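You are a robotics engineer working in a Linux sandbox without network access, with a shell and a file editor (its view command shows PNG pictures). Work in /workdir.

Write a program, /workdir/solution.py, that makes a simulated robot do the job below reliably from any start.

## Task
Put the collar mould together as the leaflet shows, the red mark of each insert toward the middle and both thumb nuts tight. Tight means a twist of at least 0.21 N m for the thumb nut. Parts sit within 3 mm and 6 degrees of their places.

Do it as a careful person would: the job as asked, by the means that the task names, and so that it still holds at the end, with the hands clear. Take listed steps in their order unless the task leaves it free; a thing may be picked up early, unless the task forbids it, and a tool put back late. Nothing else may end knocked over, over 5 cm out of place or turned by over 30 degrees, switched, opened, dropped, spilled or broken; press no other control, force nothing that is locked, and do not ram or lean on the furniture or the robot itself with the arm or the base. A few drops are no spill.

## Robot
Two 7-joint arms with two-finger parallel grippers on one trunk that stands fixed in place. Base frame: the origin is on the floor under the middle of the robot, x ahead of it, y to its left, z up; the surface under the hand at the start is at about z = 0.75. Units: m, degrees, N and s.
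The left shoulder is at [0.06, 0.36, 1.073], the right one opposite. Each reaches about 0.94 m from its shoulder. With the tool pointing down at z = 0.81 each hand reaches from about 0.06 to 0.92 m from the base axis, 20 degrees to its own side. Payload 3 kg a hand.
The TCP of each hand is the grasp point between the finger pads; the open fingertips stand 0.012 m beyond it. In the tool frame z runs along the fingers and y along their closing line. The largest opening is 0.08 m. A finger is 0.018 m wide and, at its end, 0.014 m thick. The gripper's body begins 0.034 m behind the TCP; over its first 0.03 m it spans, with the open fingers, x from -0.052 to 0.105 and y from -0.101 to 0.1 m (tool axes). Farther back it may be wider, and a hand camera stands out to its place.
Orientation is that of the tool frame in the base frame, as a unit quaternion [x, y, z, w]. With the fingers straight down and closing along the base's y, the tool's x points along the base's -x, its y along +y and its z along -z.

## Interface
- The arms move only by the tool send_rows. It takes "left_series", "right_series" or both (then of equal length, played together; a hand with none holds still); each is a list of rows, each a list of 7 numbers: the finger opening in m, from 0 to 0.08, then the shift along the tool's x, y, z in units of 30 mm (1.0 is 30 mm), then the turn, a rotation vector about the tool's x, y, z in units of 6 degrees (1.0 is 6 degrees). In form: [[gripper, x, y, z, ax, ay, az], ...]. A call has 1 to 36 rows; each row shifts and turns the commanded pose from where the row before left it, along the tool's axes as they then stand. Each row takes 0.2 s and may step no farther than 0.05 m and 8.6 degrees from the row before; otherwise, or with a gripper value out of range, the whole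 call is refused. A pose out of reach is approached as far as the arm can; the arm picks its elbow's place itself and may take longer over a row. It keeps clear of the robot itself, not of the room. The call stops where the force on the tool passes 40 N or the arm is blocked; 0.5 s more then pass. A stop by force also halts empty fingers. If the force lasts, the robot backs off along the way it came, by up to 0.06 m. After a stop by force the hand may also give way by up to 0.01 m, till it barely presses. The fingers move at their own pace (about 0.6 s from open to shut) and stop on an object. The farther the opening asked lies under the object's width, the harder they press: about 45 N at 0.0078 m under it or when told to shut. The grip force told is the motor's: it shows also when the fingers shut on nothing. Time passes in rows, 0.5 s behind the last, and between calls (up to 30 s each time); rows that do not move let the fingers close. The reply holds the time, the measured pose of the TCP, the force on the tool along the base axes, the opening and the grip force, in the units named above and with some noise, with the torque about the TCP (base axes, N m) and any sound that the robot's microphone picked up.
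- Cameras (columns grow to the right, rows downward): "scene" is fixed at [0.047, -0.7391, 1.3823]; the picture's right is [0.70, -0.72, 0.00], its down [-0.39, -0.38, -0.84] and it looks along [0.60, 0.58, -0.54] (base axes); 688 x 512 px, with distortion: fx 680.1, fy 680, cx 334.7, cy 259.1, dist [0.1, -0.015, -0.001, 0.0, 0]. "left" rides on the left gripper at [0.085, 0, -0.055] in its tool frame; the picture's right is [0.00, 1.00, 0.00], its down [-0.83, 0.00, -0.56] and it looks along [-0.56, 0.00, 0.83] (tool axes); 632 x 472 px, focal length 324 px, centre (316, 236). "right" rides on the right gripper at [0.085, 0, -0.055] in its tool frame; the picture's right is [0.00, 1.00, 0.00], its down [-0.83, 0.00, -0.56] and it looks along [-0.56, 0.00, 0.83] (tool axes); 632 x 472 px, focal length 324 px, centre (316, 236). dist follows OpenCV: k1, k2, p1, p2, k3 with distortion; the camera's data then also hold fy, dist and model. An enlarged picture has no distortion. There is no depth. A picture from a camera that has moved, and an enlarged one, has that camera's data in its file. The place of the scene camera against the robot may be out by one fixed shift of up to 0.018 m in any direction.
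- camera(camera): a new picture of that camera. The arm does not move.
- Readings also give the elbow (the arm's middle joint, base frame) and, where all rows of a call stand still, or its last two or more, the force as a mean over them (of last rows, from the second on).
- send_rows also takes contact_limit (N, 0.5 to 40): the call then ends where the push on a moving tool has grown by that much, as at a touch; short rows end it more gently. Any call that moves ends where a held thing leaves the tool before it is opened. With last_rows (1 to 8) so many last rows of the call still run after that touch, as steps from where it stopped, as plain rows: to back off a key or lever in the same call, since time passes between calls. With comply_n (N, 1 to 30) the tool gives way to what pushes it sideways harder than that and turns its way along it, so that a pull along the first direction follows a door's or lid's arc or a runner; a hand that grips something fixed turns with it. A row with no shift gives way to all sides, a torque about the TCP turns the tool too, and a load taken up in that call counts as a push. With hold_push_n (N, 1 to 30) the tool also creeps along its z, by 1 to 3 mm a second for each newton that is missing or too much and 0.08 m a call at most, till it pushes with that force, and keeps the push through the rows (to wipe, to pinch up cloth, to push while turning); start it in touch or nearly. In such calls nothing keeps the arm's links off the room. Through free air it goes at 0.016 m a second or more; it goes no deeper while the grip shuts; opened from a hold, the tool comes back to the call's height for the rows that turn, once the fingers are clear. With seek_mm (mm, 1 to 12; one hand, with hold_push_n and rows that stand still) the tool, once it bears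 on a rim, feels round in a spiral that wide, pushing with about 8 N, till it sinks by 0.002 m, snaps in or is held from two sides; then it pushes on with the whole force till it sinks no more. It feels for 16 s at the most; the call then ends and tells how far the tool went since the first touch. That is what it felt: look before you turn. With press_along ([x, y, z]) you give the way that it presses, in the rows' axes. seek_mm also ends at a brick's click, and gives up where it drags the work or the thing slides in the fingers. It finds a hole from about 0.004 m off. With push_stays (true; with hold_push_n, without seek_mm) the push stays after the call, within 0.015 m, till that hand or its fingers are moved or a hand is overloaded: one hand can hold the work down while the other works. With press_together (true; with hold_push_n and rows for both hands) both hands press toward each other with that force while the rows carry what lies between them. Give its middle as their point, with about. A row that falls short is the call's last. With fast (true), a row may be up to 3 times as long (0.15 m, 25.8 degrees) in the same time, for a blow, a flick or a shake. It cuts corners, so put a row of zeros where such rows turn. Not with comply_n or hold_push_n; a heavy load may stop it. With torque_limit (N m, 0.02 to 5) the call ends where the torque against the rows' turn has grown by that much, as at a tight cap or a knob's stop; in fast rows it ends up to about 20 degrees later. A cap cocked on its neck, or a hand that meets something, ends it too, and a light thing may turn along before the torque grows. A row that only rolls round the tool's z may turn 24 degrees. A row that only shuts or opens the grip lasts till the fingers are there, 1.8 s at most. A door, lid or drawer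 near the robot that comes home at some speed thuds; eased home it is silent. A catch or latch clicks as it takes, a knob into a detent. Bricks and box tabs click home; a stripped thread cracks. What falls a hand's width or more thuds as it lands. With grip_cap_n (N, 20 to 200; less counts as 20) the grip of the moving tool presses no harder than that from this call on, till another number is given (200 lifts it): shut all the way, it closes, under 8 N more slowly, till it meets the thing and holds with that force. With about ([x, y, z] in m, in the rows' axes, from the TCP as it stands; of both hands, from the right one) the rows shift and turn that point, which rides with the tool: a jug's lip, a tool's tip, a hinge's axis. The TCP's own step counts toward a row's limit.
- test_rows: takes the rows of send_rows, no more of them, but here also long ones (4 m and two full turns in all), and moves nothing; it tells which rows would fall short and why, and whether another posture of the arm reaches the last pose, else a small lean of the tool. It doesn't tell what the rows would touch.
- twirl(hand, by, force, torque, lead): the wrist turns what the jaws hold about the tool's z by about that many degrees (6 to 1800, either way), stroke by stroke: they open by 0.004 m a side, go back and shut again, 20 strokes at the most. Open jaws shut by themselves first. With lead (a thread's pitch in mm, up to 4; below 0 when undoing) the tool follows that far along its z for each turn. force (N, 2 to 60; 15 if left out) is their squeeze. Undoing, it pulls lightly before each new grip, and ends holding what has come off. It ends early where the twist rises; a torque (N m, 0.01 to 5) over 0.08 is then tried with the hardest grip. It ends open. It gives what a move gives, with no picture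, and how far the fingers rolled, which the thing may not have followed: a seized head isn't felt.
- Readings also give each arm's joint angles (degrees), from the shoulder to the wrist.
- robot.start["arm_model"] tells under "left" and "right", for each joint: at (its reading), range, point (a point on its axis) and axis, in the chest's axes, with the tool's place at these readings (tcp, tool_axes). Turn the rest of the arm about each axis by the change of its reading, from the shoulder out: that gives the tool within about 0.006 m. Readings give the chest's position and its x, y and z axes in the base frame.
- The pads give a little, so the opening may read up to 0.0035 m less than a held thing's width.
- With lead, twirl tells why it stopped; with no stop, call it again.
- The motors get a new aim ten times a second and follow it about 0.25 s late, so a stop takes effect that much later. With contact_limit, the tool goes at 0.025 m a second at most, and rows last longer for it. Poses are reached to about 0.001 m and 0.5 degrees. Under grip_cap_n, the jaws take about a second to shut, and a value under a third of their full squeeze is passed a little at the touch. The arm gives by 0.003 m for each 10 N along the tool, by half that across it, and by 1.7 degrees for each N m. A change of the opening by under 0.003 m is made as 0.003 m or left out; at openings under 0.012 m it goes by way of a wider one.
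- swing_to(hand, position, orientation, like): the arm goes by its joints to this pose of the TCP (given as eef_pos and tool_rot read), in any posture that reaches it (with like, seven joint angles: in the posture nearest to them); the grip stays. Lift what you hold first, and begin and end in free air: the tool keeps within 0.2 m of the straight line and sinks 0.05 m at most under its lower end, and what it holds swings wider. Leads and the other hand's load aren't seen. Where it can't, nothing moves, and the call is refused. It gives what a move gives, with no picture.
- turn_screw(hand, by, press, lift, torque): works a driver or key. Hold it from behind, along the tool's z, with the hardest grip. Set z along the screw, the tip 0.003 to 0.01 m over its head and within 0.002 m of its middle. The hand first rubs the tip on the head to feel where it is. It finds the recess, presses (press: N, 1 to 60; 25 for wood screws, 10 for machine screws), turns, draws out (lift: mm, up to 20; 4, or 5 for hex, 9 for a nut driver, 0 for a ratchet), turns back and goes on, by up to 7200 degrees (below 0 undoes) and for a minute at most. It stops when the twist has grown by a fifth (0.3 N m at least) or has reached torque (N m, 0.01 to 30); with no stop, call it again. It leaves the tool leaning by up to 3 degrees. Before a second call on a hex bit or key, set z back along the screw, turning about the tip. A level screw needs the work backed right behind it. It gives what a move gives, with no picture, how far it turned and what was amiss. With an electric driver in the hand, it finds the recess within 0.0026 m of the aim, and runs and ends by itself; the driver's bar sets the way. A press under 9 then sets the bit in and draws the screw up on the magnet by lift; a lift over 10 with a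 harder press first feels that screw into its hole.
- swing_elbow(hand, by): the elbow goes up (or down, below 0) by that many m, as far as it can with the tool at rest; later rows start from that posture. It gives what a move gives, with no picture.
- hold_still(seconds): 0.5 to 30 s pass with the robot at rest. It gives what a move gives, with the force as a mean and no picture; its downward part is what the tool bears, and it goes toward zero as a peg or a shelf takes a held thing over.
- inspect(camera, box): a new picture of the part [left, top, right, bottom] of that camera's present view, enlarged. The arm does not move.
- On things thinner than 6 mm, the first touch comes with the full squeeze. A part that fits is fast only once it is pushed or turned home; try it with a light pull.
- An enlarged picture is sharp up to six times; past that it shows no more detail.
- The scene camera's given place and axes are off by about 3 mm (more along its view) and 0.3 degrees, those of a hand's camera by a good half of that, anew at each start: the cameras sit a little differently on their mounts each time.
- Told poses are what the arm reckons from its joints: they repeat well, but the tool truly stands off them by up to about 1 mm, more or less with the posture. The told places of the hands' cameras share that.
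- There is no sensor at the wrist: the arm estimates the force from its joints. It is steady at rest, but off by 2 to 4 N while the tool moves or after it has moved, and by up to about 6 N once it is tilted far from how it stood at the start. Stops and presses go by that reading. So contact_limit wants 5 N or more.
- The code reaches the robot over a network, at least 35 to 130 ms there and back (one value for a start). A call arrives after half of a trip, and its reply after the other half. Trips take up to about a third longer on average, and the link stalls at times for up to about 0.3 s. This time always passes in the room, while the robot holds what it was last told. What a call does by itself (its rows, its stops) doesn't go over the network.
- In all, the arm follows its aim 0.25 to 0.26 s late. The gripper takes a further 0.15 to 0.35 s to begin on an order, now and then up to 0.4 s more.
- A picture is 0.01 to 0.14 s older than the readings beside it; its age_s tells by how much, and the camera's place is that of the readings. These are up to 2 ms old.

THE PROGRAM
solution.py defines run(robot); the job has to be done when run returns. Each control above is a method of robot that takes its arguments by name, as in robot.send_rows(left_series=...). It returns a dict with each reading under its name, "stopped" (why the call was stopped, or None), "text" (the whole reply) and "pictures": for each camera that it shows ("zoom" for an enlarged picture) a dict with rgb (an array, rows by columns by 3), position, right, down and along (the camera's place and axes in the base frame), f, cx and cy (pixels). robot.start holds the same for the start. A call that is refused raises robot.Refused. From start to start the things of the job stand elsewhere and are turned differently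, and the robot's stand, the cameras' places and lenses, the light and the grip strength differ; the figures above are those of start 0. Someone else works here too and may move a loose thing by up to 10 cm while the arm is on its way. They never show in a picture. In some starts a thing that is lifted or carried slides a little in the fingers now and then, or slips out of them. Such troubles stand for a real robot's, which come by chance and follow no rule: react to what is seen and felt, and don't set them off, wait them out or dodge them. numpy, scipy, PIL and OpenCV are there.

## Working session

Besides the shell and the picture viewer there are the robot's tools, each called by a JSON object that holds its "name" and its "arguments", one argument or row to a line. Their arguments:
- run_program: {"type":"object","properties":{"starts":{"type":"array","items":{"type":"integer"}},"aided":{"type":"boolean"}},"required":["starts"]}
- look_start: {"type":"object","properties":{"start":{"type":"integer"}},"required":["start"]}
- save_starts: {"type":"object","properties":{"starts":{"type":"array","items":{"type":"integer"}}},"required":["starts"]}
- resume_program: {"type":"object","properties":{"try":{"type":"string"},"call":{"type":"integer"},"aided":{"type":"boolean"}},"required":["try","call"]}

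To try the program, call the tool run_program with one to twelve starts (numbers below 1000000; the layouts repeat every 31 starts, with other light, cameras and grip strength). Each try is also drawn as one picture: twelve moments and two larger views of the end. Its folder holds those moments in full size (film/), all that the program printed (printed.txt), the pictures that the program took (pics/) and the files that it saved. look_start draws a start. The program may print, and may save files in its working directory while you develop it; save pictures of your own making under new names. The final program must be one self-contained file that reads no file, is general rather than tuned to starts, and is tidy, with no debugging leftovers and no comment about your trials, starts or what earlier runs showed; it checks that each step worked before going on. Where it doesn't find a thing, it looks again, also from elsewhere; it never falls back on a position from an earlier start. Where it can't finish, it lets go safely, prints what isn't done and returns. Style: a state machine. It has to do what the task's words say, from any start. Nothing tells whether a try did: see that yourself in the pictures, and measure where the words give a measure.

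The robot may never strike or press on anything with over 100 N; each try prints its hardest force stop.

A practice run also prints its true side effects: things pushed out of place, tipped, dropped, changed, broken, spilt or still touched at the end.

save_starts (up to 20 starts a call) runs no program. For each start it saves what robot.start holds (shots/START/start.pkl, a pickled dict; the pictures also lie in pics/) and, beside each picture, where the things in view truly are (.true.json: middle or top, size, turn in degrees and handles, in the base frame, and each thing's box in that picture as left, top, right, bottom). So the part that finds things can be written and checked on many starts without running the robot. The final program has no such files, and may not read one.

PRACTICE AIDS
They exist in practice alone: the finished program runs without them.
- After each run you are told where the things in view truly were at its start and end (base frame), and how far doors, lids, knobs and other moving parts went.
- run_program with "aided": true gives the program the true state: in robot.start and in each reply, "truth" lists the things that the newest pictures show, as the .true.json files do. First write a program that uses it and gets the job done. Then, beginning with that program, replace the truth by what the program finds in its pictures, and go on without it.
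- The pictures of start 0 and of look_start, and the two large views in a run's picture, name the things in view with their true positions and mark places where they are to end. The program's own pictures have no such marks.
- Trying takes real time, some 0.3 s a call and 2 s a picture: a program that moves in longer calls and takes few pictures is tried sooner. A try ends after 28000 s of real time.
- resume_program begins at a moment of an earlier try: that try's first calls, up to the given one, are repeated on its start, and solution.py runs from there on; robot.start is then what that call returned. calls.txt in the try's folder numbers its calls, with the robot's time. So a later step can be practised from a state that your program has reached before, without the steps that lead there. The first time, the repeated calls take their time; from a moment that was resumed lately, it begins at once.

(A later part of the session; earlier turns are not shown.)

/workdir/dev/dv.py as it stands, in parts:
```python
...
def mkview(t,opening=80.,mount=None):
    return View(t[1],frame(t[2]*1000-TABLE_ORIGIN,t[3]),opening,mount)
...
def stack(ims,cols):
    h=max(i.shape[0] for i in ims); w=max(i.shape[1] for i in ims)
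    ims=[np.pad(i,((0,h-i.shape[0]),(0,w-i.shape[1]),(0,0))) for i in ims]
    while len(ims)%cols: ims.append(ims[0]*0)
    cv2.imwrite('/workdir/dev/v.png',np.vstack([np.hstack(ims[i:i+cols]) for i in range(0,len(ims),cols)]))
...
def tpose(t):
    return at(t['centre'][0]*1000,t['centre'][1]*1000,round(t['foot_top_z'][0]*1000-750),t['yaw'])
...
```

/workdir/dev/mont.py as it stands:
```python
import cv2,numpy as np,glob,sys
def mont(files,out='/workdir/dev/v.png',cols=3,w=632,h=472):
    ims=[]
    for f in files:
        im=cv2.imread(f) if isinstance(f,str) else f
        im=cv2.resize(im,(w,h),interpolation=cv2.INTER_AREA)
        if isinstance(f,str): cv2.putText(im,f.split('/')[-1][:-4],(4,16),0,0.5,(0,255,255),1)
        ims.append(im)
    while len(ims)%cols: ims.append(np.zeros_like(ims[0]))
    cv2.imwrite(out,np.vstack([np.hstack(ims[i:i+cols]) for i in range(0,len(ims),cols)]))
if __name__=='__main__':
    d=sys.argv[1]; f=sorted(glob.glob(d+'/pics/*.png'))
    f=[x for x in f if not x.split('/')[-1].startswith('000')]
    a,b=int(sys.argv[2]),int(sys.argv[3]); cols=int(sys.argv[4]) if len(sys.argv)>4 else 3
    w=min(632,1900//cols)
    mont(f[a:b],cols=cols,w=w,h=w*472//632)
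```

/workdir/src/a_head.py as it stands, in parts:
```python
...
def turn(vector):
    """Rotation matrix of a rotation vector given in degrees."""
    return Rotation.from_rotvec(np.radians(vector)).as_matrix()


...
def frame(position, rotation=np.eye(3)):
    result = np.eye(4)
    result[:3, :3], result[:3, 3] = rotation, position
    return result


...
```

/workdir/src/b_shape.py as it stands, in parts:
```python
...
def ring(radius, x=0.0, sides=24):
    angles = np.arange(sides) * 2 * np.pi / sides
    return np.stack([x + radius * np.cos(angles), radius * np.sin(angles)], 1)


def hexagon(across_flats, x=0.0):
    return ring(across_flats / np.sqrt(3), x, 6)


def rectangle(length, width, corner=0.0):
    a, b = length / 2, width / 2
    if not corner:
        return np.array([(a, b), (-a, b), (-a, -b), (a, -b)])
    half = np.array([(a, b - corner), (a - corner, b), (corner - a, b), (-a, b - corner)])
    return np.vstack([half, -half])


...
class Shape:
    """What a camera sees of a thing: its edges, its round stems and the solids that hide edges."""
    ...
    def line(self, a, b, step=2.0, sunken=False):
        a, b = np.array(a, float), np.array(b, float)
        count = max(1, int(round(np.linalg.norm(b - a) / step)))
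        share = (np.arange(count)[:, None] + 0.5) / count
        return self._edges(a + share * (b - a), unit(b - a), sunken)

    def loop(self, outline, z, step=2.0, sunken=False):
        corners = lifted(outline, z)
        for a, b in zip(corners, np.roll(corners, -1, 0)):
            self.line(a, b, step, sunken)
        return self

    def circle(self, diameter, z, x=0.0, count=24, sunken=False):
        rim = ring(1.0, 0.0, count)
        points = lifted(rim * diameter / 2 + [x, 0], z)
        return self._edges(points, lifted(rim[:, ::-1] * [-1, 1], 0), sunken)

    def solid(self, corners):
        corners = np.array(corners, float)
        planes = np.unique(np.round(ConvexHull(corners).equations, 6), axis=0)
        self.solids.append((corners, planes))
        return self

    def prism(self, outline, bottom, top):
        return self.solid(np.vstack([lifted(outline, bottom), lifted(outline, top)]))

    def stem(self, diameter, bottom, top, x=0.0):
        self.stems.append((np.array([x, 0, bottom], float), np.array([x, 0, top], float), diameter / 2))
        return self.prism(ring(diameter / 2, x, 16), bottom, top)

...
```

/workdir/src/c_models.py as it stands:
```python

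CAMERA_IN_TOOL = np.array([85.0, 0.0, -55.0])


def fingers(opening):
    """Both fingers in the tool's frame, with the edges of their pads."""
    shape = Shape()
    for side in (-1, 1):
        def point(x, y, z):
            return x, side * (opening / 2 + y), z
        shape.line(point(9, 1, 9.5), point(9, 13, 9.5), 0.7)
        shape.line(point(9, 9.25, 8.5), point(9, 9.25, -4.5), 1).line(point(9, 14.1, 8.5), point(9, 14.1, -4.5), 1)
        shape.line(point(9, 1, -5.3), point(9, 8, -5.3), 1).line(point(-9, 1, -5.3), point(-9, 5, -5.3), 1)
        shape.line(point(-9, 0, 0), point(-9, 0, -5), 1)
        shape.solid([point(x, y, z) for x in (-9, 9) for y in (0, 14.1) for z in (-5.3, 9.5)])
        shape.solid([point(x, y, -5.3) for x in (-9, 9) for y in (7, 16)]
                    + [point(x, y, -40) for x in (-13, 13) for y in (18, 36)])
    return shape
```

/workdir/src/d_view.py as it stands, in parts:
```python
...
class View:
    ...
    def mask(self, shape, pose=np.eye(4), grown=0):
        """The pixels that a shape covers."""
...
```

View /workdir/dev/v.png

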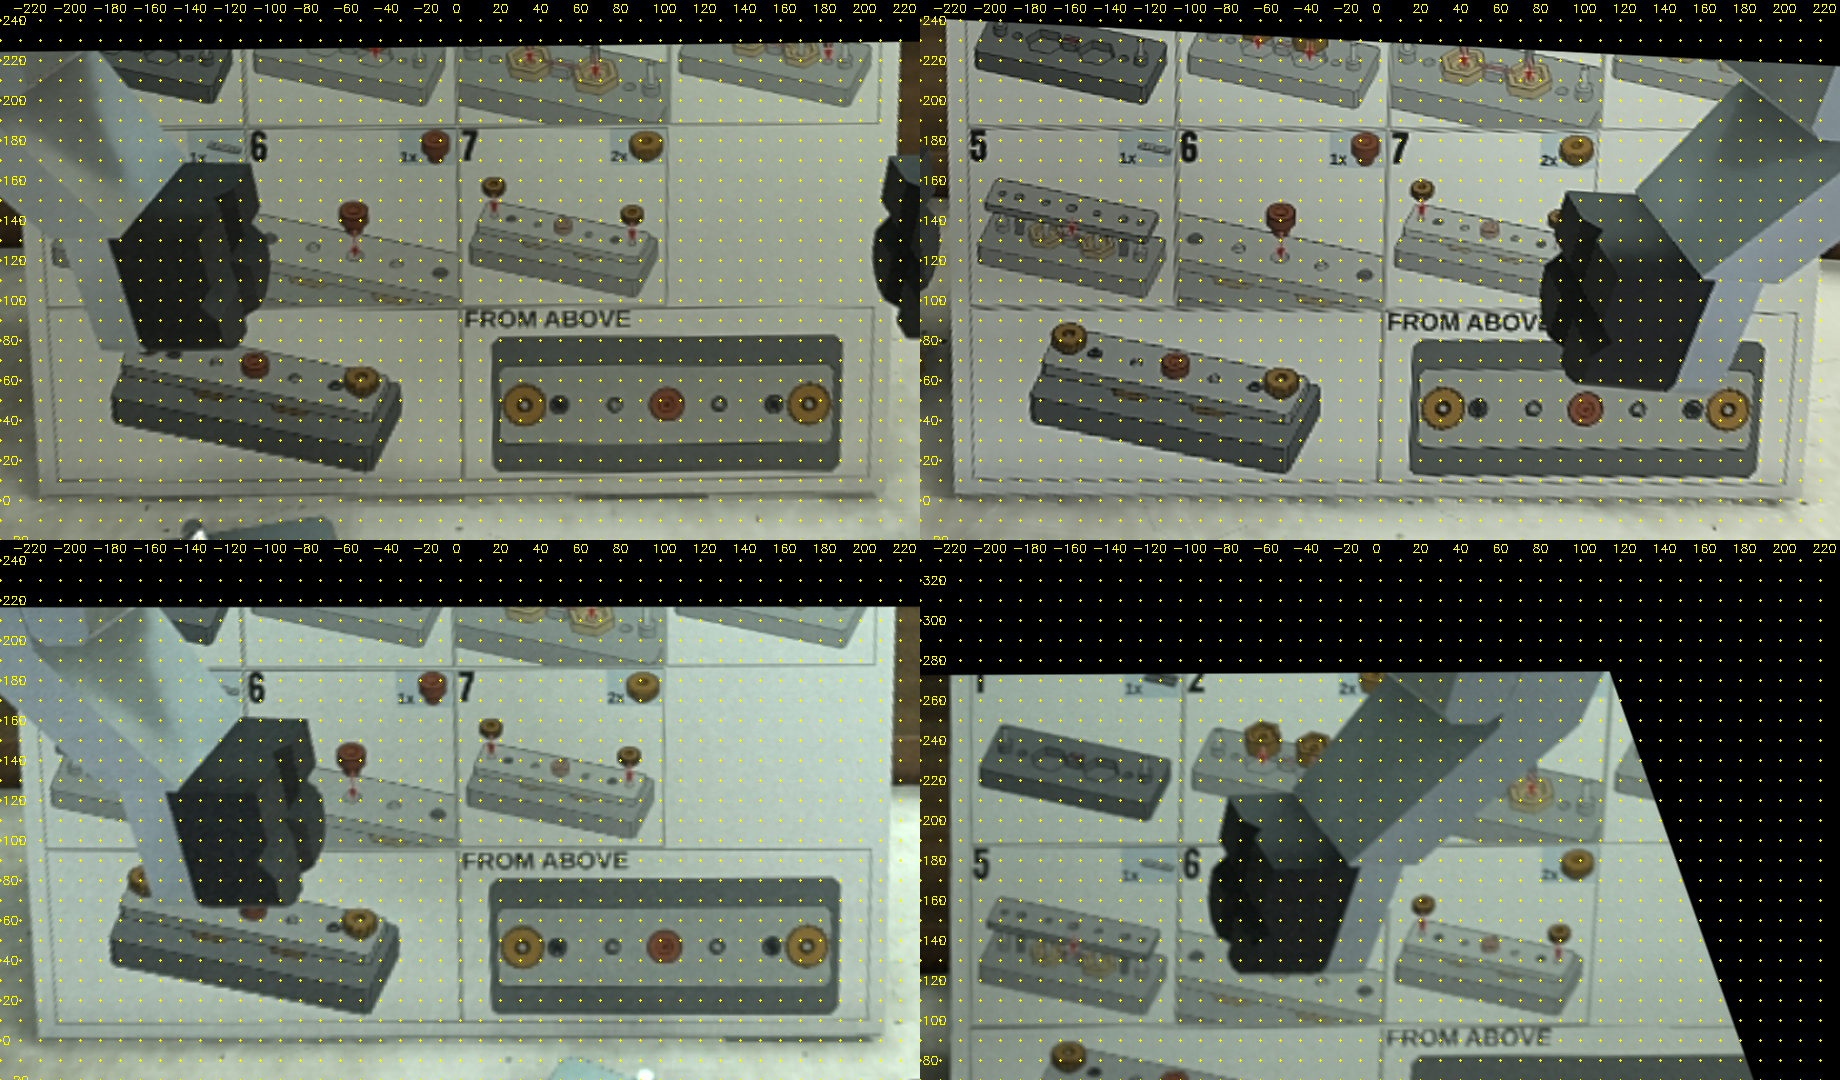

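```bash
cd /workdir/src; cat >> c_models.py <<'E'


POCKET, GUIDE_HOLE, STUD = 36.3, 74.2, 98.3
CORE_HOLES = (-84.5, -45.0)


def base_shape():
    outline = rectangle(240, 96, 5)
    shape = Shape().loop(outline, 30, 3).prism(outline, 0, 30)
    for side in (-1, 1):
        shape.loop(hexagon(45.6, side * POCKET), 30).circle(13, 30, side * GUIDE_HOLE)
        shape.stem(18, 30, 42, side * STUD).stem(7.9, 42, 69, side * STUD).circle(18, 42, side * STUD, 16)
        shape.line((-9, side * 2.4, 42), (9, side * 2.4, 42), 1.2)
    return shape.loop(rectangle(19, 16), 42).prism(rectangle(19, 16), 30, 42)


def insert_shape():
    shape = Shape().loop(hexagon(43.4), 25.5, 1.5).loop(hexagon(43.8), 0.3, 1.5).loop(hexagon(30.6), 25.5, 1.5)
    for corner in hexagon(43.9):
        shape.line((*corner, 2), (*corner, 24))
    return shape.circle(9.5, 18.4, sunken=True).prism(hexagon(43.6), 0.2, 25.4)


def pin_shape(diameter, tip, bottom=0.0):
    """A pin with tapered ends; below the height bottom it is sunk in a hole."""
    shape = Shape().circle(tip, 41).circle(diameter, 38).circle(diameter, max(bottom, 3))
    if not bottom:
        shape.circle(tip, 0.3)
    return shape.stem(diameter, max(bottom, 3), 38)


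def plate_shape():
    outline = rectangle(230, 55.6, 4)
    shape = Shape().loop(outline, 11.8, 3).circle(15.1, 11.8).prism(outline, 0, 11.6)
    for side in (-1, 1):
        shape.circle(10.9, 11.8, side * POCKET).circle(13.6, 11.8, side * GUIDE_HOLE).circle(10, 11.8, side * STUD)
    return shape


def bush_shape():
    shape = Shape().circle(23, 22.8, count=48).circle(24, 12, count=48).circle(10.9, 22.8).circle(13.8, 1.2)
    return shape.stem(24, 12, 22.4).stem(13.8, 1, 12)


def nut_shape():
    shape = Shape().circle(30, 17.7, count=48).circle(30.4, 8.2, count=48).circle(8.4, 17.9, count=32, sunken=True)
    return shape.stem(30.5, 8.4, 17.3).prism(ring(8.5, sides=12), 0, 8.4)


def block_shape():
    shape = Shape().loop(rectangle(196, 52), 17, 3).prism(rectangle(196, 52), 0, 17)
    return shape.circle(13, 17, 0.5).circle(13, 17, 41).circle(15, 17, 86.5)


def leaflet_shape():
    """The sloping sheet with its boldest print. Its foot runs along x, and it leans toward y."""
    sheet = Shape()
    sheet.add(Shape().loop(rectangle(172, 67, 3), 0, 5).loop(rectangle(164, 38), 0, 5), at(102, 47))
    sheet.add(Shape().circle(20, 0, -70.5, 12).circle(17, 0, 0, 12).circle(20, 0, 70.5, 12), at(102, 47))
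    for a, b in (((-175, 52), (-175, 38)), ((-175, 38), (-48, 14)), ((-48, 14), (-31, 42))):
        sheet.line((*a, 0), (*b, 0), 4)
    shape = Shape().add(sheet, frame([0, 0, 0], turn([LEAFLET_SLOPE, 0, 0])))
    return shape.solid([(x, y, z) for x in (-213, 213) for y, z in ((0, 0), (195, 0), (195, 267), (183, 267))])


LEAFLET_SLOPE = 55.5
SHAPES = {"base": base_shape(), "insert": insert_shape(), "core pin": pin_shape(9.05, 5.7),
          "guide pin": pin_shape(11.95, 8.6), "plate": plate_shape(), "bush": bush_shape(), "nut": nut_shape(),
          "block": block_shape(), "leaflet": leaflet_shape()}
E
cd ../dev; cat >> dv.py <<'E'
KIND={'mould base':'base','cavity insert':'insert','core pin':'core pin','guide pin':'guide pin','cover plate':'plate','sprue bush':'bush','thumb nut':'nut','pin block':'block','leaflet':'leaflet'}
def tp(t): return tpose(t)@at(0,-96,0) if t['name']=='leaflet' else tpose(t)
def load_surveys():
    out=[]
    for s,ms,T in pickle.load(open('/workdir/dev/sv.pkl','rb')):
        S=pickle.load(open(f'/workdir/runs/009_start{s}/sh.pkl','rb'))
        out.append((s,[mkview(t,80,m) for t,m in zip(S,ms)],T))
    return out
E
cat > t9.py <<'E'
from dv import *
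R={}
for s,vs,T in load_surveys():
    for v in vs:
        tone=np.log(cv2.GaussianBlur(v.rgb,(0,0),.8)+6)
        g=tone[...,1]; hi=(g>np.percentile(g,55))&(g<np.percentile(g,90)); w=np.median(tone[hi],0); t=tone-w
        F=np.stack([t[...,1],t[...,0]-t[...,1],t[...,2]-t[...,1]],-1); cov=v.mask(v.cover,grown=6)
        for x in T:
            k=KIND[x['name']]; m=cv2.erode(v.mask(SHAPES[k],tp(x)).astype(np.uint8),np.ones((3,3)))>0; m&=~cov
            if m.sum()>20: R.setdefault(k,[]).append(np.percentile(F[m],[15,50,85],0))
        R.setdefault('white',[]).append(np.array([np.exp(w)]*3))
for k,a in R.items():
    a=np.array(a); print(k.ljust(10),'lum',np.percentile(a[:,1,0],[0,10,50,90,100]),'r',np.percentile(a[:,1,1],[0,10,50,90,100]),'b',np.percentile(a[:,1,2],[0,10,50,90,100]))
r=pickle.load(open('/workdir/shots/3/start.pkl','rb'))
for side in('left','right'): print([j['range'] for j in r['arm_model'][side]['joints']] if 'joints' in r['arm_model'][side] else r['arm_model'][side])
for s in range(0,31,3):
    r=pickle.load(open(f'/workdir/shots/{s}/start.pkl','rb')); print(r['left_eef_pos'],r['right_eef_pos'],r['chest position'])
E
python3 t9.py
```

```text
base       lum [-0.91 -0.82 -0.32  0.09  0.29] r [-0.15 -0.13 -0.12 -0.1  -0.05] b [0.04 0.05 0.07 0.09 0.1 ]
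insert     lum [-1.12 -0.94 -0.77 -0.19  0.18] r [0.14 0.18 0.23 0.26 0.29] b [-0.85 -0.81 -0.75 -0.67 -0.58]
plate      lum [-0.52 -0.48 -0.35 -0.07  0.12] r [-0.12 -0.08 -0.06 -0.05  0.  ] b [-0.    0.03  0.05  0.06  0.07]
leaflet    lum [-0.48 -0.36 -0.24 -0.16 -0.14] r [-0.04 -0.04 -0.02 -0.    0.  ] b [-0.    0.    0.02  0.03  0.03]
white      lum [101.09 120.18 140.18 163.23 183.24] r [105.75 125.01 146.11 171.11 193.63] b [ 96.46 110.14 130.64 156.8  182.65]
core pin   lum [-1.16 -1.06 -0.85 -0.6  -0.24] r [-0.52 -0.49 -0.39 -0.16 -0.08] b [0.12 0.26 0.44 0.49 0.51]
guide pin  lum [-1.86 -1.67 -1.44 -1.09 -0.93] r [-0.15 -0.06 -0.04 -0.01  0.03] b [-0.    0.01  0.04  0.07  0.17]
bush       lum [-1.23 -0.92 -0.53 -0.15 -0.13] r [0.17 0.37 0.44 0.54 0.58] b [-0.38 -0.35 -0.32 -0.29 -0.07]
nut        lum [-0.87 -0.77 -0.17  0.12  0.38] r [0.1  0.12 0.17 0.27 0.3 ] b [-0.79 -0.73 -0.67 -0.6  -0.57]
block      lum [-1.1  -0.69 -0.55 -0.44 -0.26] r [-0.47 -0.45 -0.38 -0.35 -0.17] b [0.17 0.42 0.44 0.46 0.48]
{'at': [25.6, -2.09, 4.56, 125.43, 0.2, 56.66, 30.09], 'range': [[-164.0, 164.0], [-99.0, 99.0], [-164.0, 164.0], [6.0, 174.0], [-164.0, 164.0], [-33.0, 179.0], [-209.0, 119.0]], 'point': [[0.06, 0.36, 0.0], [0.06, 0.36, 0.0], [0.0496, 0.365, 0.3158], [0.1209, 0.3236, 0.3188], [0.4377, 0.14, 0.1767], [0.4377, 0.14, 0.1767], [0.5138, 0.0959, 0.0697]], 'axis': [[0.0, 0.0, -1.0], [0.432, 0.9019, 0.0], [0.0329, -0.0158, -0.9993], [0.5024, 0.8646, 0.0029], [-0.7231, 0.4183, 0.5496], [0.5007, 0.8656, 0.0], [0.0001, 0.0, 1.0]], 'slides': [False, False, False, False, False, False, False], 'tcp': [0.5138, 0.0959, -0.0303], 'tool_axes': [[-1.0, -0.0008, 0.0001], [-0.0008, 1.0, 0.0], [-0.0001, 0.0, -1.0]]}
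{'at': [4.29, -30.28, 4.53, 147.36, 2.57, 62.77, 7.12], 'range': [[-164.0, 164.0], [-99.0, 99.0], [-164.0, 164.0], [6.0, 174.0], [-164.0, 164.0], [-33.0, 179.0], [-209.0, 119.0]], 'point': [[0.06, -0.36, 0.0], [0.06, -0.36, 0.0], [-0.0989, -0.3719, 0.2729], [-0.0286, -0.3601, 0.3144], [0.3475, -0.31, 0.2126], [0.3475, -0.31, 0.2126], [0.435, -0.2992, 0.1057]], 'axis': [[0.0, 0.0, 1.0], [-0.0749, 0.9972, 0.0], [-0.5028, -0.0378, 0.8636], [-0.1426, 0.989, -0.0398], [0.8832, 0.109, -0.4561], [-0.1224, 0.9925, 0.0001], [0.0016, 0.0003, -1.0]], 'slides': [False, False, False, False, False, False, False], 'tcp': [0.4351, -0.2992, 0.0057], 'tool_axes': [[-1.0, 0.0015, -0.0016], [0.0015, 1.0, 0.0003], [0.0016, 0.0003, -1.0]]}
[0.6027, 0.1165, 1.0654] [0.5319, -0.4247, 1.017] [-0.0001, -0.0002, 1.0729]
[0.5138, 0.0958, 1.0427] [0.4353, -0.2993, 1.0786] [0.0001, -0.0, 1.0728]
[0.5787, 0.1082, 1.0592] [0.5285, -0.3463, 1.0618] [-0.0002, 0.0, 1.0728]
[0.5129, 0.2331, 1.0351] [0.541, -0.1529, 1.08] [-0.0001, 0.0001, 1.073]
[0.4706, 0.2848, 1.0898] [0.6623, -0.1909, 1.0731] [-0.0, -0.0001, 1.0728]
[0.5048, 0.1687, 1.0551] [0.6394, -0.2665, 1.0875] [-0.0001, 0.0001, 1.0729]
[0.537, 0.2207, 1.0013] [0.5823, -0.303, 1.0918] [0.0001, -0.0, 1.073]
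[0.5899, 0.2623, 1.1046] [0.4681, -0.2477, 1.0934] [-0.0001, 0.0, 1.0731]
[0.5839, 0.105, 1.0614] [0.4393, -0.3666, 1.032] [0.0, 0.0002, 1.0732]
[0.544, 0.2662, 1.018] [0.5528, -0.2584, 1.0094] [-0.0, 0.0, 1.0729]
[0.481, 0.0632, 0.9972] [0.46, -0.3206, 1.0312] [-0.0, 0.0001, 1.0729]
```

```bash
cd /workdir; ls; ls src dev; cat src/a_head.py src/b_shape.py
```

```text
dev
pics
runs
shots
solution.py
src
start0
dev:
dv.py
e1.py
e2.py
e3.py
e4.py
e5.py
e6.py
e7.py
g1.py
geo.py
lib0.py
lib1.py
mont.py
plot.py
sheet.py
sheet_left0.png
sheet_left1.png
sheet_left2.png
sheet_left3.png
sheet_right0.png
sheet_right1.png
sheet_right2.png
sheet_right3.png
sheet_scene0.png
sheet_scene1.png
sheet_scene2.png
sheet_scene3.png
sv.pkl
t1.py
t2.py
t3.py
t4.py
t5.py
t6.py
t7.py
t8.py
t9.py
table.pkl
top.py
truth.py
v.png
v1.png

src:
a_head.py
b_shape.py
c_models.py
d_view.py
"""Puts the collar mould together with two arms, guided by the hand cameras.

Lengths are in millimetres and angles in degrees. The world frame is the robot's base
frame with z = 0 on the table. A pose is a 4 x 4 matrix.
"""
import itertools

import cv2
import numpy as np
from scipy.spatial import ConvexHull
from scipy.spatial.transform import Rotation

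TABLE_ORIGIN = np.array([0.0, 0.0, 750.0])
UP = np.array([0.0, 0.0, 1.0])


# ---------------------------------------------------------------- poses

def turn(vector):
    """Rotation matrix of a rotation vector given in degrees."""
    return Rotation.from_rotvec(np.radians(vector)).as_matrix()


def turn_vector(matrix):
    return np.degrees(Rotation.from_matrix(matrix).as_rotvec())


def frame(position, rotation=np.eye(3)):
    result = np.eye(4)
    result[:3, :3], result[:3, 3] = rotation, position
    return result


def at(x=0.0, y=0.0, z=0.0, yaw=0.0):
    c, s = np.cos(np.radians(yaw)), np.sin(np.radians(yaw))
    return np.array([[c, -s, 0, x], [s, c, 0, y], [0, 0, 1, z], [0, 0, 0, 1.0]])


def apply(pose, points):
    return np.asarray(points, float) @ pose[:3, :3].T + pose[:3, 3]


def inverse(pose):
    return frame(-pose[:3, :3].T @ pose[:3, 3], pose[:3, :3].T)


def yaw_of(pose):
    return np.degrees(np.arctan2(-pose[0, 1], pose[1, 1]))


def tilt_of(pose):
    return np.degrees(np.arccos(np.clip(pose[2, 2], -1, 1)))


def wrap(angle, period=360.0):
    return (angle + period / 2) % period - period / 2


def heading(angle):
    return np.array([np.cos(np.radians(angle)), np.sin(np.radians(angle)), 0.0])


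def span(a, b):
    """Distance along the table between two points."""
    return float(np.hypot(a[0] - b[0], a[1] - b[1]))


def unit(vectors):
    return vectors / (np.linalg.norm(vectors, axis=-1, keepdims=True) + 1e-9)


# ---------------------------------------------------------------- shapes

def ring(radius, x=0.0, sides=24):
    angles = np.arange(sides) * 2 * np.pi / sides
    return np.stack([x + radius * np.cos(angles), radius * np.sin(angles)], 1)


def hexagon(across_flats, x=0.0):
    return ring(across_flats / np.sqrt(3), x, 6)


def rectangle(length, width, corner=0.0):
    a, b = length / 2, width / 2
    if not corner:
        return np.array([(a, b), (-a, b), (-a, -b), (a, -b)])
    half = np.array([(a, b - corner), (a - corner, b), (corner - a, b), (-a, b - corner)])
    return np.vstack([half, -half])


def lifted(outline, z):
    return np.column_stack([outline, np.full(len(outline), float(z))])


class Shape:
    """What a camera sees of a thing: its edges, its round stems and the solids that hide edges."""

    def __init__(self):
        self.points = np.zeros((0, 3))
        self.tangents = np.zeros((0, 3))
        self.sunken = np.zeros(0, bool)
        self.stems = []
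        self.solids = []

    def _edges(self, points, tangents, sunken=False):
        self.points = np.vstack([self.points, points])
        self.tangents = np.vstack([self.tangents, np.broadcast_to(tangents, points.shape)])
        self.sunken = np.append(self.sunken, np.full(len(points), sunken))
        return self

    def line(self, a, b, step=2.0, sunken=False):
        a, b = np.array(a, float), np.array(b, float)
        count = max(1, int(round(np.linalg.norm(b - a) / step)))
        share = (np.arange(count)[:, None] + 0.5) / count
        return self._edges(a + share * (b - a), unit(b - a), sunken)

    def loop(self, outline, z, step=2.0, sunken=False):
        corners = lifted(outline, z)
        for a, b in zip(corners, np.roll(corners, -1, 0)):
            self.line(a, b, step, sunken)
        return self

    def circle(self, diameter, z, x=0.0, count=24, sunken=False):
        rim = ring(1.0, 0.0, count)
        points = lifted(rim * diameter / 2 + [x, 0], z)
        return self._edges(points, lifted(rim[:, ::-1] * [-1, 1], 0), sunken)

    def solid(self, corners):
        corners = np.array(corners, float)
        planes = np.unique(np.round(ConvexHull(corners).equations, 6), axis=0)
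        self.solids.append((corners, planes))
        return self

    def prism(self, outline, bottom, top):
        return self.solid(np.vstack([lifted(outline, bottom), lifted(outline, top)]))

    def stem(self, diameter, bottom, top, x=0.0):
        self.stems.append((np.array([x, 0, bottom], float), np.array([x, 0, top], float), diameter / 2))
        return self.prism(ring(diameter / 2, x, 16), bottom, top)

    def add(self, other, pose, edges=True):
        if edges:
            self.points = np.vstack([self.points, apply(pose, other.points)])
            self.tangents = np.vstack([self.tangents, other.tangents @ pose[:3, :3].T])
            self.sunken = np.append(self.sunken, other.sunken)
            self.stems += [(apply(pose, a), apply(pose, b), r) for a, b, r in other.stems]
        self.solids += [(apply(pose, corners), planes @ inverse(pose)) for corners, planes in other.solids]
        return self

    def hides(self, points, eye, grown):
        """Which points lie behind or within the solids, seen from the eye."""
        hidden = np.zeros(len(points), bool)
        for _, planes in self.solids:
            start = points @ planes[:, :3].T + planes[:, 3] - grown
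            end = planes[:, :3] @ eye + planes[:, 3] - grown
            crossing = start / np.where(np.abs(start - end) < 1e-9, 1e-9, start - end)
            enters = np.where(start > 0, np.where(end > 0, 2.0, crossing), 0.0).max(1)
            leaves = np.where((start <= 0) & (end > 0), crossing, 1.0).min(1)
            hidden |= enters < leaves
        return hidden

    def seen_from(self, eye):
        """Edge points and tangents that the eye, given in the shape's frame, can see."""
        points, tangents, sunken = [self.points], [self.tangents], [self.sunken]
        for a, b, radius in self.stems:
            axis = unit(b - a)
            toward = (eye - a) - axis * ((eye - a) @ axis)
            near = min(1.0, radius / (np.linalg.norm(toward) + 1e-9))
            count = max(3, int(np.linalg.norm(b - a) / 1.5))
            share = (np.arange(count)[:, None] + 0.5) / count
            for side in (-1, 1) if near < 1 else ():
                out = near * unit(toward) + side * np.sqrt(1 - near ** 2) * np.cross(axis, unit(toward))
                points.append(a + share * (b - a) + radius * out)
                tangents.append(np.tile(axis, (count, 1)))
                sunken.append(np.zeros(count, bool))
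        points, tangents, sunken = np.vstack(points), np.vstack(tangents), np.concatenate(sunken)
        visible = sunken | ~self.hides(points, eye, -0.4)
        return points[visible], tangents[visible]

    def corners(self):
        return np.vstack([corners for corners, _ in self.solids])
```

```bash
cd /workdir; cat src/c_models.py src/d_view.py
```

```text
CAMERA_IN_TOOL = np.array([85.0, 0.0, -55.0])


def fingers(opening):
    """Both fingers in the tool's frame, with the edges of their pads."""
    shape = Shape()
    for side in (-1, 1):
        def point(x, y, z):
            return x, side * (opening / 2 + y), z
        shape.line(point(9, 1, 9.5), point(9, 13, 9.5), 0.7)
        shape.line(point(9, 9.25, 8.5), point(9, 9.25, -4.5), 1).line(point(9, 14.1, 8.5), point(9, 14.1, -4.5), 1)
        shape.line(point(9, 1, -5.3), point(9, 8, -5.3), 1).line(point(-9, 1, -5.3), point(-9, 5, -5.3), 1)
        shape.line(point(-9, 0, 0), point(-9, 0, -5), 1)
        shape.solid([point(x, y, z) for x in (-9, 9) for y in (0, 14.1) for z in (-5.3, 9.5)])
        shape.solid([point(x, y, -5.3) for x in (-9, 9) for y in (7, 16)]
                    + [point(x, y, -40) for x in (-13, 13) for y in (18, 36)])
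    return shape


POCKET, GUIDE_HOLE, STUD = 36.3, 74.2, 98.3
CORE_HOLES = (-84.5, -45.0)


def base_shape():
    outline = rectangle(240, 96, 5)
    shape = Shape().loop(outline, 30, 3).prism(outline, 0, 30)
    for side in (-1, 1):
        shape.loop(hexagon(45.6, side * POCKET), 30).circle(13, 30, side * GUIDE_HOLE)
        shape.stem(18, 30, 42, side * STUD).stem(7.9, 42, 69, side * STUD).circle(18, 42, side * STUD, 16)
        shape.line((-9, side * 2.4, 42), (9, side * 2.4, 42), 1.2)
    return shape.loop(rectangle(19, 16), 42).prism(rectangle(19, 16), 30, 42)


def insert_shape():
    shape = Shape().loop(hexagon(43.4), 25.5, 1.5).loop(hexagon(43.8), 0.3, 1.5).loop(hexagon(30.6), 25.5, 1.5)
    for corner in hexagon(43.9):
        shape.line((*corner, 2), (*corner, 24))
    return shape.circle(9.5, 18.4, sunken=True).prism(hexagon(43.6), 0.2, 25.4)


def pin_shape(diameter, tip, bottom=0.0):
    """A pin with tapered ends; below the height bottom it is sunk in a hole."""
    shape = Shape().circle(tip, 41).circle(diameter, 38).circle(diameter, max(bottom, 3))
    if not bottom:
        shape.circle(tip, 0.3)
    return shape.stem(diameter, max(bottom, 3), 38)


def plate_shape():
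    outline = rectangle(230, 55.6, 4)
    shape = Shape().loop(outline, 11.8, 3).circle(15.1, 11.8).prism(outline, 0, 11.6)
    for side in (-1, 1):
        shape.circle(10.9, 11.8, side * POCKET).circle(13.6, 11.8, side * GUIDE_HOLE).circle(10, 11.8, side * STUD)
    return shape


def bush_shape():
    shape = Shape().circle(23, 22.8, count=48).circle(24, 12, count=48).circle(10.9, 22.8).circle(13.8, 1.2)
    return shape.stem(24, 12, 22.4).stem(13.8, 1, 12)


def nut_shape():
    shape = Shape().circle(30, 17.7, count=48).circle(30.4, 8.2, count=48).circle(8.4, 17.9, count=32, sunken=True)
    return shape.stem(30.5, 8.4, 17.3).prism(ring(8.5, sides=12), 0, 8.4)


def block_shape():
    shape = Shape().loop(rectangle(196, 52), 17, 3).prism(rectangle(196, 52), 0, 17)
    return shape.circle(13, 17, 0.5).circle(13, 17, 41).circle(15, 17, 86.5)


def leaflet_shape():
    """The sloping sheet with its boldest print. Its foot runs along x, and it leans toward y."""
    sheet = Shape()
    sheet.add(Shape().loop(rectangle(172, 67, 3), 0, 5).loop(rectangle(164, 38), 0, 5), at(102, 47))
    sheet.add(Shape().circle(20, 0, -70.5, 12).circle(17, 0, 0, 12).circle(20, 0, 70.5, 12), at(102, 47))
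    for a, b in (((-175, 52), (-175, 38)), ((-175, 38), (-48, 14)), ((-48, 14), (-31, 42))):
        sheet.line((*a, 0), (*b, 0), 4)
    shape = Shape().add(sheet, frame([0, 0, 0], turn([LEAFLET_SLOPE, 0, 0])))
    return shape.solid([(x, y, z) for x in (-213, 213) for y, z in ((0, 0), (195, 0), (195, 267), (183, 267))])


LEAFLET_SLOPE = 55.5
SHAPES = {"base": base_shape(), "insert": insert_shape(), "core pin": pin_shape(9.05, 5.7),
          "guide pin": pin_shape(11.95, 8.6), "plate": plate_shape(), "bush": bush_shape(), "nut": nut_shape(),
          "block": block_shape(), "leaflet": leaflet_shape()}

# ---------------------------------------------------------------- pictures

def sample(image, pixels):
    """Reads an image between its pixels; zero beyond its border."""
    flat = np.clip(np.nan_to_num(pixels, nan=-9), -9, 9999).astype(np.float32).reshape(-1, 2)
    count = len(flat)
    flat = np.vstack([flat, np.zeros((-count % 1000, 2), np.float32)]).reshape(-1, 1000, 2)
    values = cv2.remap(image, flat, None, cv2.INTER_LINEAR).reshape(-1, *image.shape[2:])
    return values[:count].reshape(*pixels.shape[:-1], *image.shape[2:])


class View:
    """A picture from a hand camera, with what the hand hides of it."""

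    def __init__(self, picture, tool, opening, mount=None):
        self.rgb = np.asarray(picture["rgb"])[..., :3].astype(np.float32)
        self.size = np.array(self.rgb.shape[1::-1])
        self.focal = picture["f"]
        self.middle = np.array([picture["cx"], picture["cy"]]) - 0.5
        self.tool, self.opening = tool, opening
        self.cover = Shape().add(fingers(opening), tool, edges=False)
        axes = Rotation.from_matrix(np.column_stack([picture["right"], picture["down"], picture["along"]]))
        told = frame(np.array(picture["position"]) * 1000 - TABLE_ORIGIN, axes.as_matrix())
        self.remount(inverse(tool) @ told if mount is None else mount)
        tone = cv2.GaussianBlur(np.log(self.rgb + 20), (0, 0), 0.9)
        self.slope_u = cv2.Sobel(tone, -1, 1, 0, scale=1 / 8)
        self.slope_v = cv2.Sobel(tone, -1, 0, 1, scale=1 / 8)
        self.grain = max(0.002, float(np.median(np.linalg.norm(self.slope_u[::4, ::4], axis=2))))

    def remount(self, mount):
        self.mount = mount
        self.camera = self.tool @ mount
        self.eye = self.camera[:3, 3]

    def project(self, points):
        local = (points - self.eye) @ self.camera[:3, :3]
        depth = np.where(local[..., 2:] > 5, local[..., 2:], np.nan)
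        return np.nan_to_num(self.middle + self.focal * local[..., :2] / depth, nan=-1e4)

    def on_level(self, pixels, z):
        """Where the rays through these pixels meet the level z."""
        flat = (np.asarray(pixels, float) - self.middle) / self.focal
        rays = np.concatenate([flat, np.ones_like(flat[..., :1])], -1) @ self.camera[:3, :3].T
        return self.eye + rays * (z - self.eye[2]) / np.minimum(rays[..., 2:], -1e-3)

    def inside(self, pixels, margin=3):
        return np.all((pixels > margin) & (pixels < self.size - 1 - margin), -1)

    def pixel_size(self, point):
        return np.linalg.norm(point - self.eye) / self.focal

    def mask(self, shape, pose=np.eye(4), grown=0):
        """The pixels that a shape covers."""
        image = np.zeros(self.rgb.shape[:2], np.uint8)
        for corners, _ in shape.solids:
            pixels = self.project(apply(pose, corners))
            pixels = pixels[pixels[:, 0] > -1e4]
            if len(pixels) > 2:
                cv2.fillConvexPoly(image, cv2.convexHull(np.clip(pixels, -9e3, 9e3).astype(np.int32)), 1)
        return cv2.dilate(image, np.ones((2 * grown + 1, 2 * grown + 1), np.uint8)) > 0

    def edges(self, shape, pose, covered=True):
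        """The shape's visible edge points in the world, with their pixels and picture normals."""
        points, tangents = shape.seen_from(apply(inverse(pose), self.eye))
        points, tangents = apply(pose, points), tangents @ pose[:3, :3].T
        pixels = self.project(points)
        keep = self.inside(pixels)
        if covered:
            keep[keep] = ~self.cover.hides(points[keep], self.eye, 1.0)
        points, pixels = points[keep], pixels[keep]
        along = unit(self.project(points + 0.2 * tangents[keep]) - pixels)
        return points, pixels, along[:, ::-1] * [-1, 1]

    def edginess(self, pixels, normals):
        """How clearly an edge with that normal passes through each pixel (0 to 1), and its strength."""
        du, dv = sample(self.slope_u, pixels), sample(self.slope_v, pixels)
        nu, nv = normals[..., :1], normals[..., 1:]
        across = ((du * nu + dv * nv) ** 2).sum(-1)
        along = ((du * nv - dv * nu) ** 2).sum(-1)
        clear = np.maximum(across - 3 * along, 0) / (across + along + (3.5 * self.grain) ** 2)
        return clear, np.sqrt(across)

    def nearest_edges(self, pixels, normals, reach):
        """For each pixel, the offset along its normal to the likeliest edge, and how clear that is."""
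        steps = np.arange(-np.ceil(reach) - 1, np.ceil(reach) + 1.1, 0.5)
        clear, strength = self.edginess(pixels[:, None] + steps[:, None] * normals[:, None], normals[:, None])
        before, here, after = strength[:, :-2], strength[:, 1:-1], strength[:, 2:]
        merit = clear[:, 1:-1] * here ** 0.3 * ((here >= before) & (here > after))
        best = np.argmax(merit * np.exp(-(steps[1:-1] / reach) ** 2), 1)
        rows = np.arange(len(pixels))
        before, here, after = before[rows, best], here[rows, best], after[rows, best]
        fine = 0.25 * (before - after) / np.minimum(before - 2 * here + after, -1e-9)
        return steps[best + 1] + np.clip(fine, -0.25, 0.25), clear[rows, best + 1] * (merit[rows, best] > 0)


def fit(views, shape, pose, leeway, reach=2.0, axes=np.eye(3), covered=True):
    """Lays a shape's edges on those of the pictures.

    leeway tells how far the pose may shift along and turn about the axes. Returns the pose and
    the share of the visible edges that were found.
    """
    leeway = np.array(leeway, float) + 1e-6
    change, start, found = np.zeros(6), pose, []
    for share in (1.0, 1.0, 0.7, 0.5, 0.35, 0.25, 0.2, 0.2):
        system, side, found = np.diag(1 / leeway ** 2), -change / leeway ** 2, []
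        for view in views:
            points, pixels, normals = view.edges(shape, pose, covered)
            if len(points) < 6:
                continue
            size = view.pixel_size(points.mean(0))
            window = max(1.5, share * reach / size, 0.6 / size)
            offsets, clear = view.nearest_edges(pixels, normals, window)
            slope = np.stack([((view.project(points + 0.1 * axis) - pixels) * normals).sum(1) * 10
                              for axis in np.eye(3)], 1)
            jacobian = np.hstack([slope @ axes, np.radians(np.cross(points - pose[:3, 3], slope)) @ axes])
            weight = clear / (1 + (offsets / (0.5 * window)) ** 2) ** 2 / (4 * max(1.0, 0.4 / size) ** 2)
            system += jacobian.T @ (jacobian * weight[:, None])
            side += jacobian.T @ (weight * offsets)
            found.append((clear > 0.3) & (np.abs(offsets) < max(1.0, 0.7 / size)))
        change += np.linalg.solve(system, side)
        pose = frame(start[:3, 3] + axes @ change[:3], turn(axes @ change[3:]) @ start[:3, :3])
    found = np.concatenate(found) if found else np.zeros(0)
    return pose, float(found.sum() / max(len(found), 30))


def shifted_best(view, shape, pose, shifts, yaws=(0,), covered=True):
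    """The best of many shifts and turns of a pose, by the edges that each one meets."""
    best, best_merit = pose, -1.0
    for yaw in yaws:
        trial = frame(pose[:3, 3], turn(UP * yaw) @ pose[:3, :3])
        points, _, normals = view.edges(shape, trial, covered)
        if len(points) < 6:
            continue
        every = max(1, len(points) // 150)
        pixels = view.project(points[::every] + shifts[:, None])
        merit = view.edginess(pixels, normals[::every])[0].mean(1)
        if merit.max() > best_merit:
            best, best_merit = at(*shifts[merit.argmax()]) @ trial, merit.max()
    return best


def grid(extent, step):
    line = np.arange(-int(extent / step), int(extent / step) + 1) * step
    return np.array([(x, y, 0.0) for x in line for y in line])


def find_mount(views):
    """The camera's true pose in the tool's frame, from where the open fingers show in its pictures."""
    mounts = []
    for view in views:
        shape = Shape().add(fingers(view.opening), at(*-view.mount[:3, 3]))
        shape.solids = []
        told = view.tool @ at(*view.mount[:3, 3])
        sight = unit(view.tool[:3, 3] - view.eye)
        shifts = np.vstack([grid(7, 0.6) @ view.camera[:3, :3].T + depth * sight for depth in range(-10, 11)])
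        pose = shifted_best(view, shape, told, shifts, covered=False)
        pose, found = fit([view], shape, pose, (3, 3, 3, 0.15, 0.15, 0.15), 1.5, view.tool[:3, :3], covered=False)
        if found > 0.55:
            mounts.append(at(*view.mount[:3, 3]) @ inverse(pose) @ view.camera)
    if not mounts:
        return None
    rotation = Rotation.from_matrix([mount[:3, :3] for mount in mounts]).mean().as_matrix()
    return frame(np.median([mount[:3, 3] for mount in mounts], 0), rotation)
```

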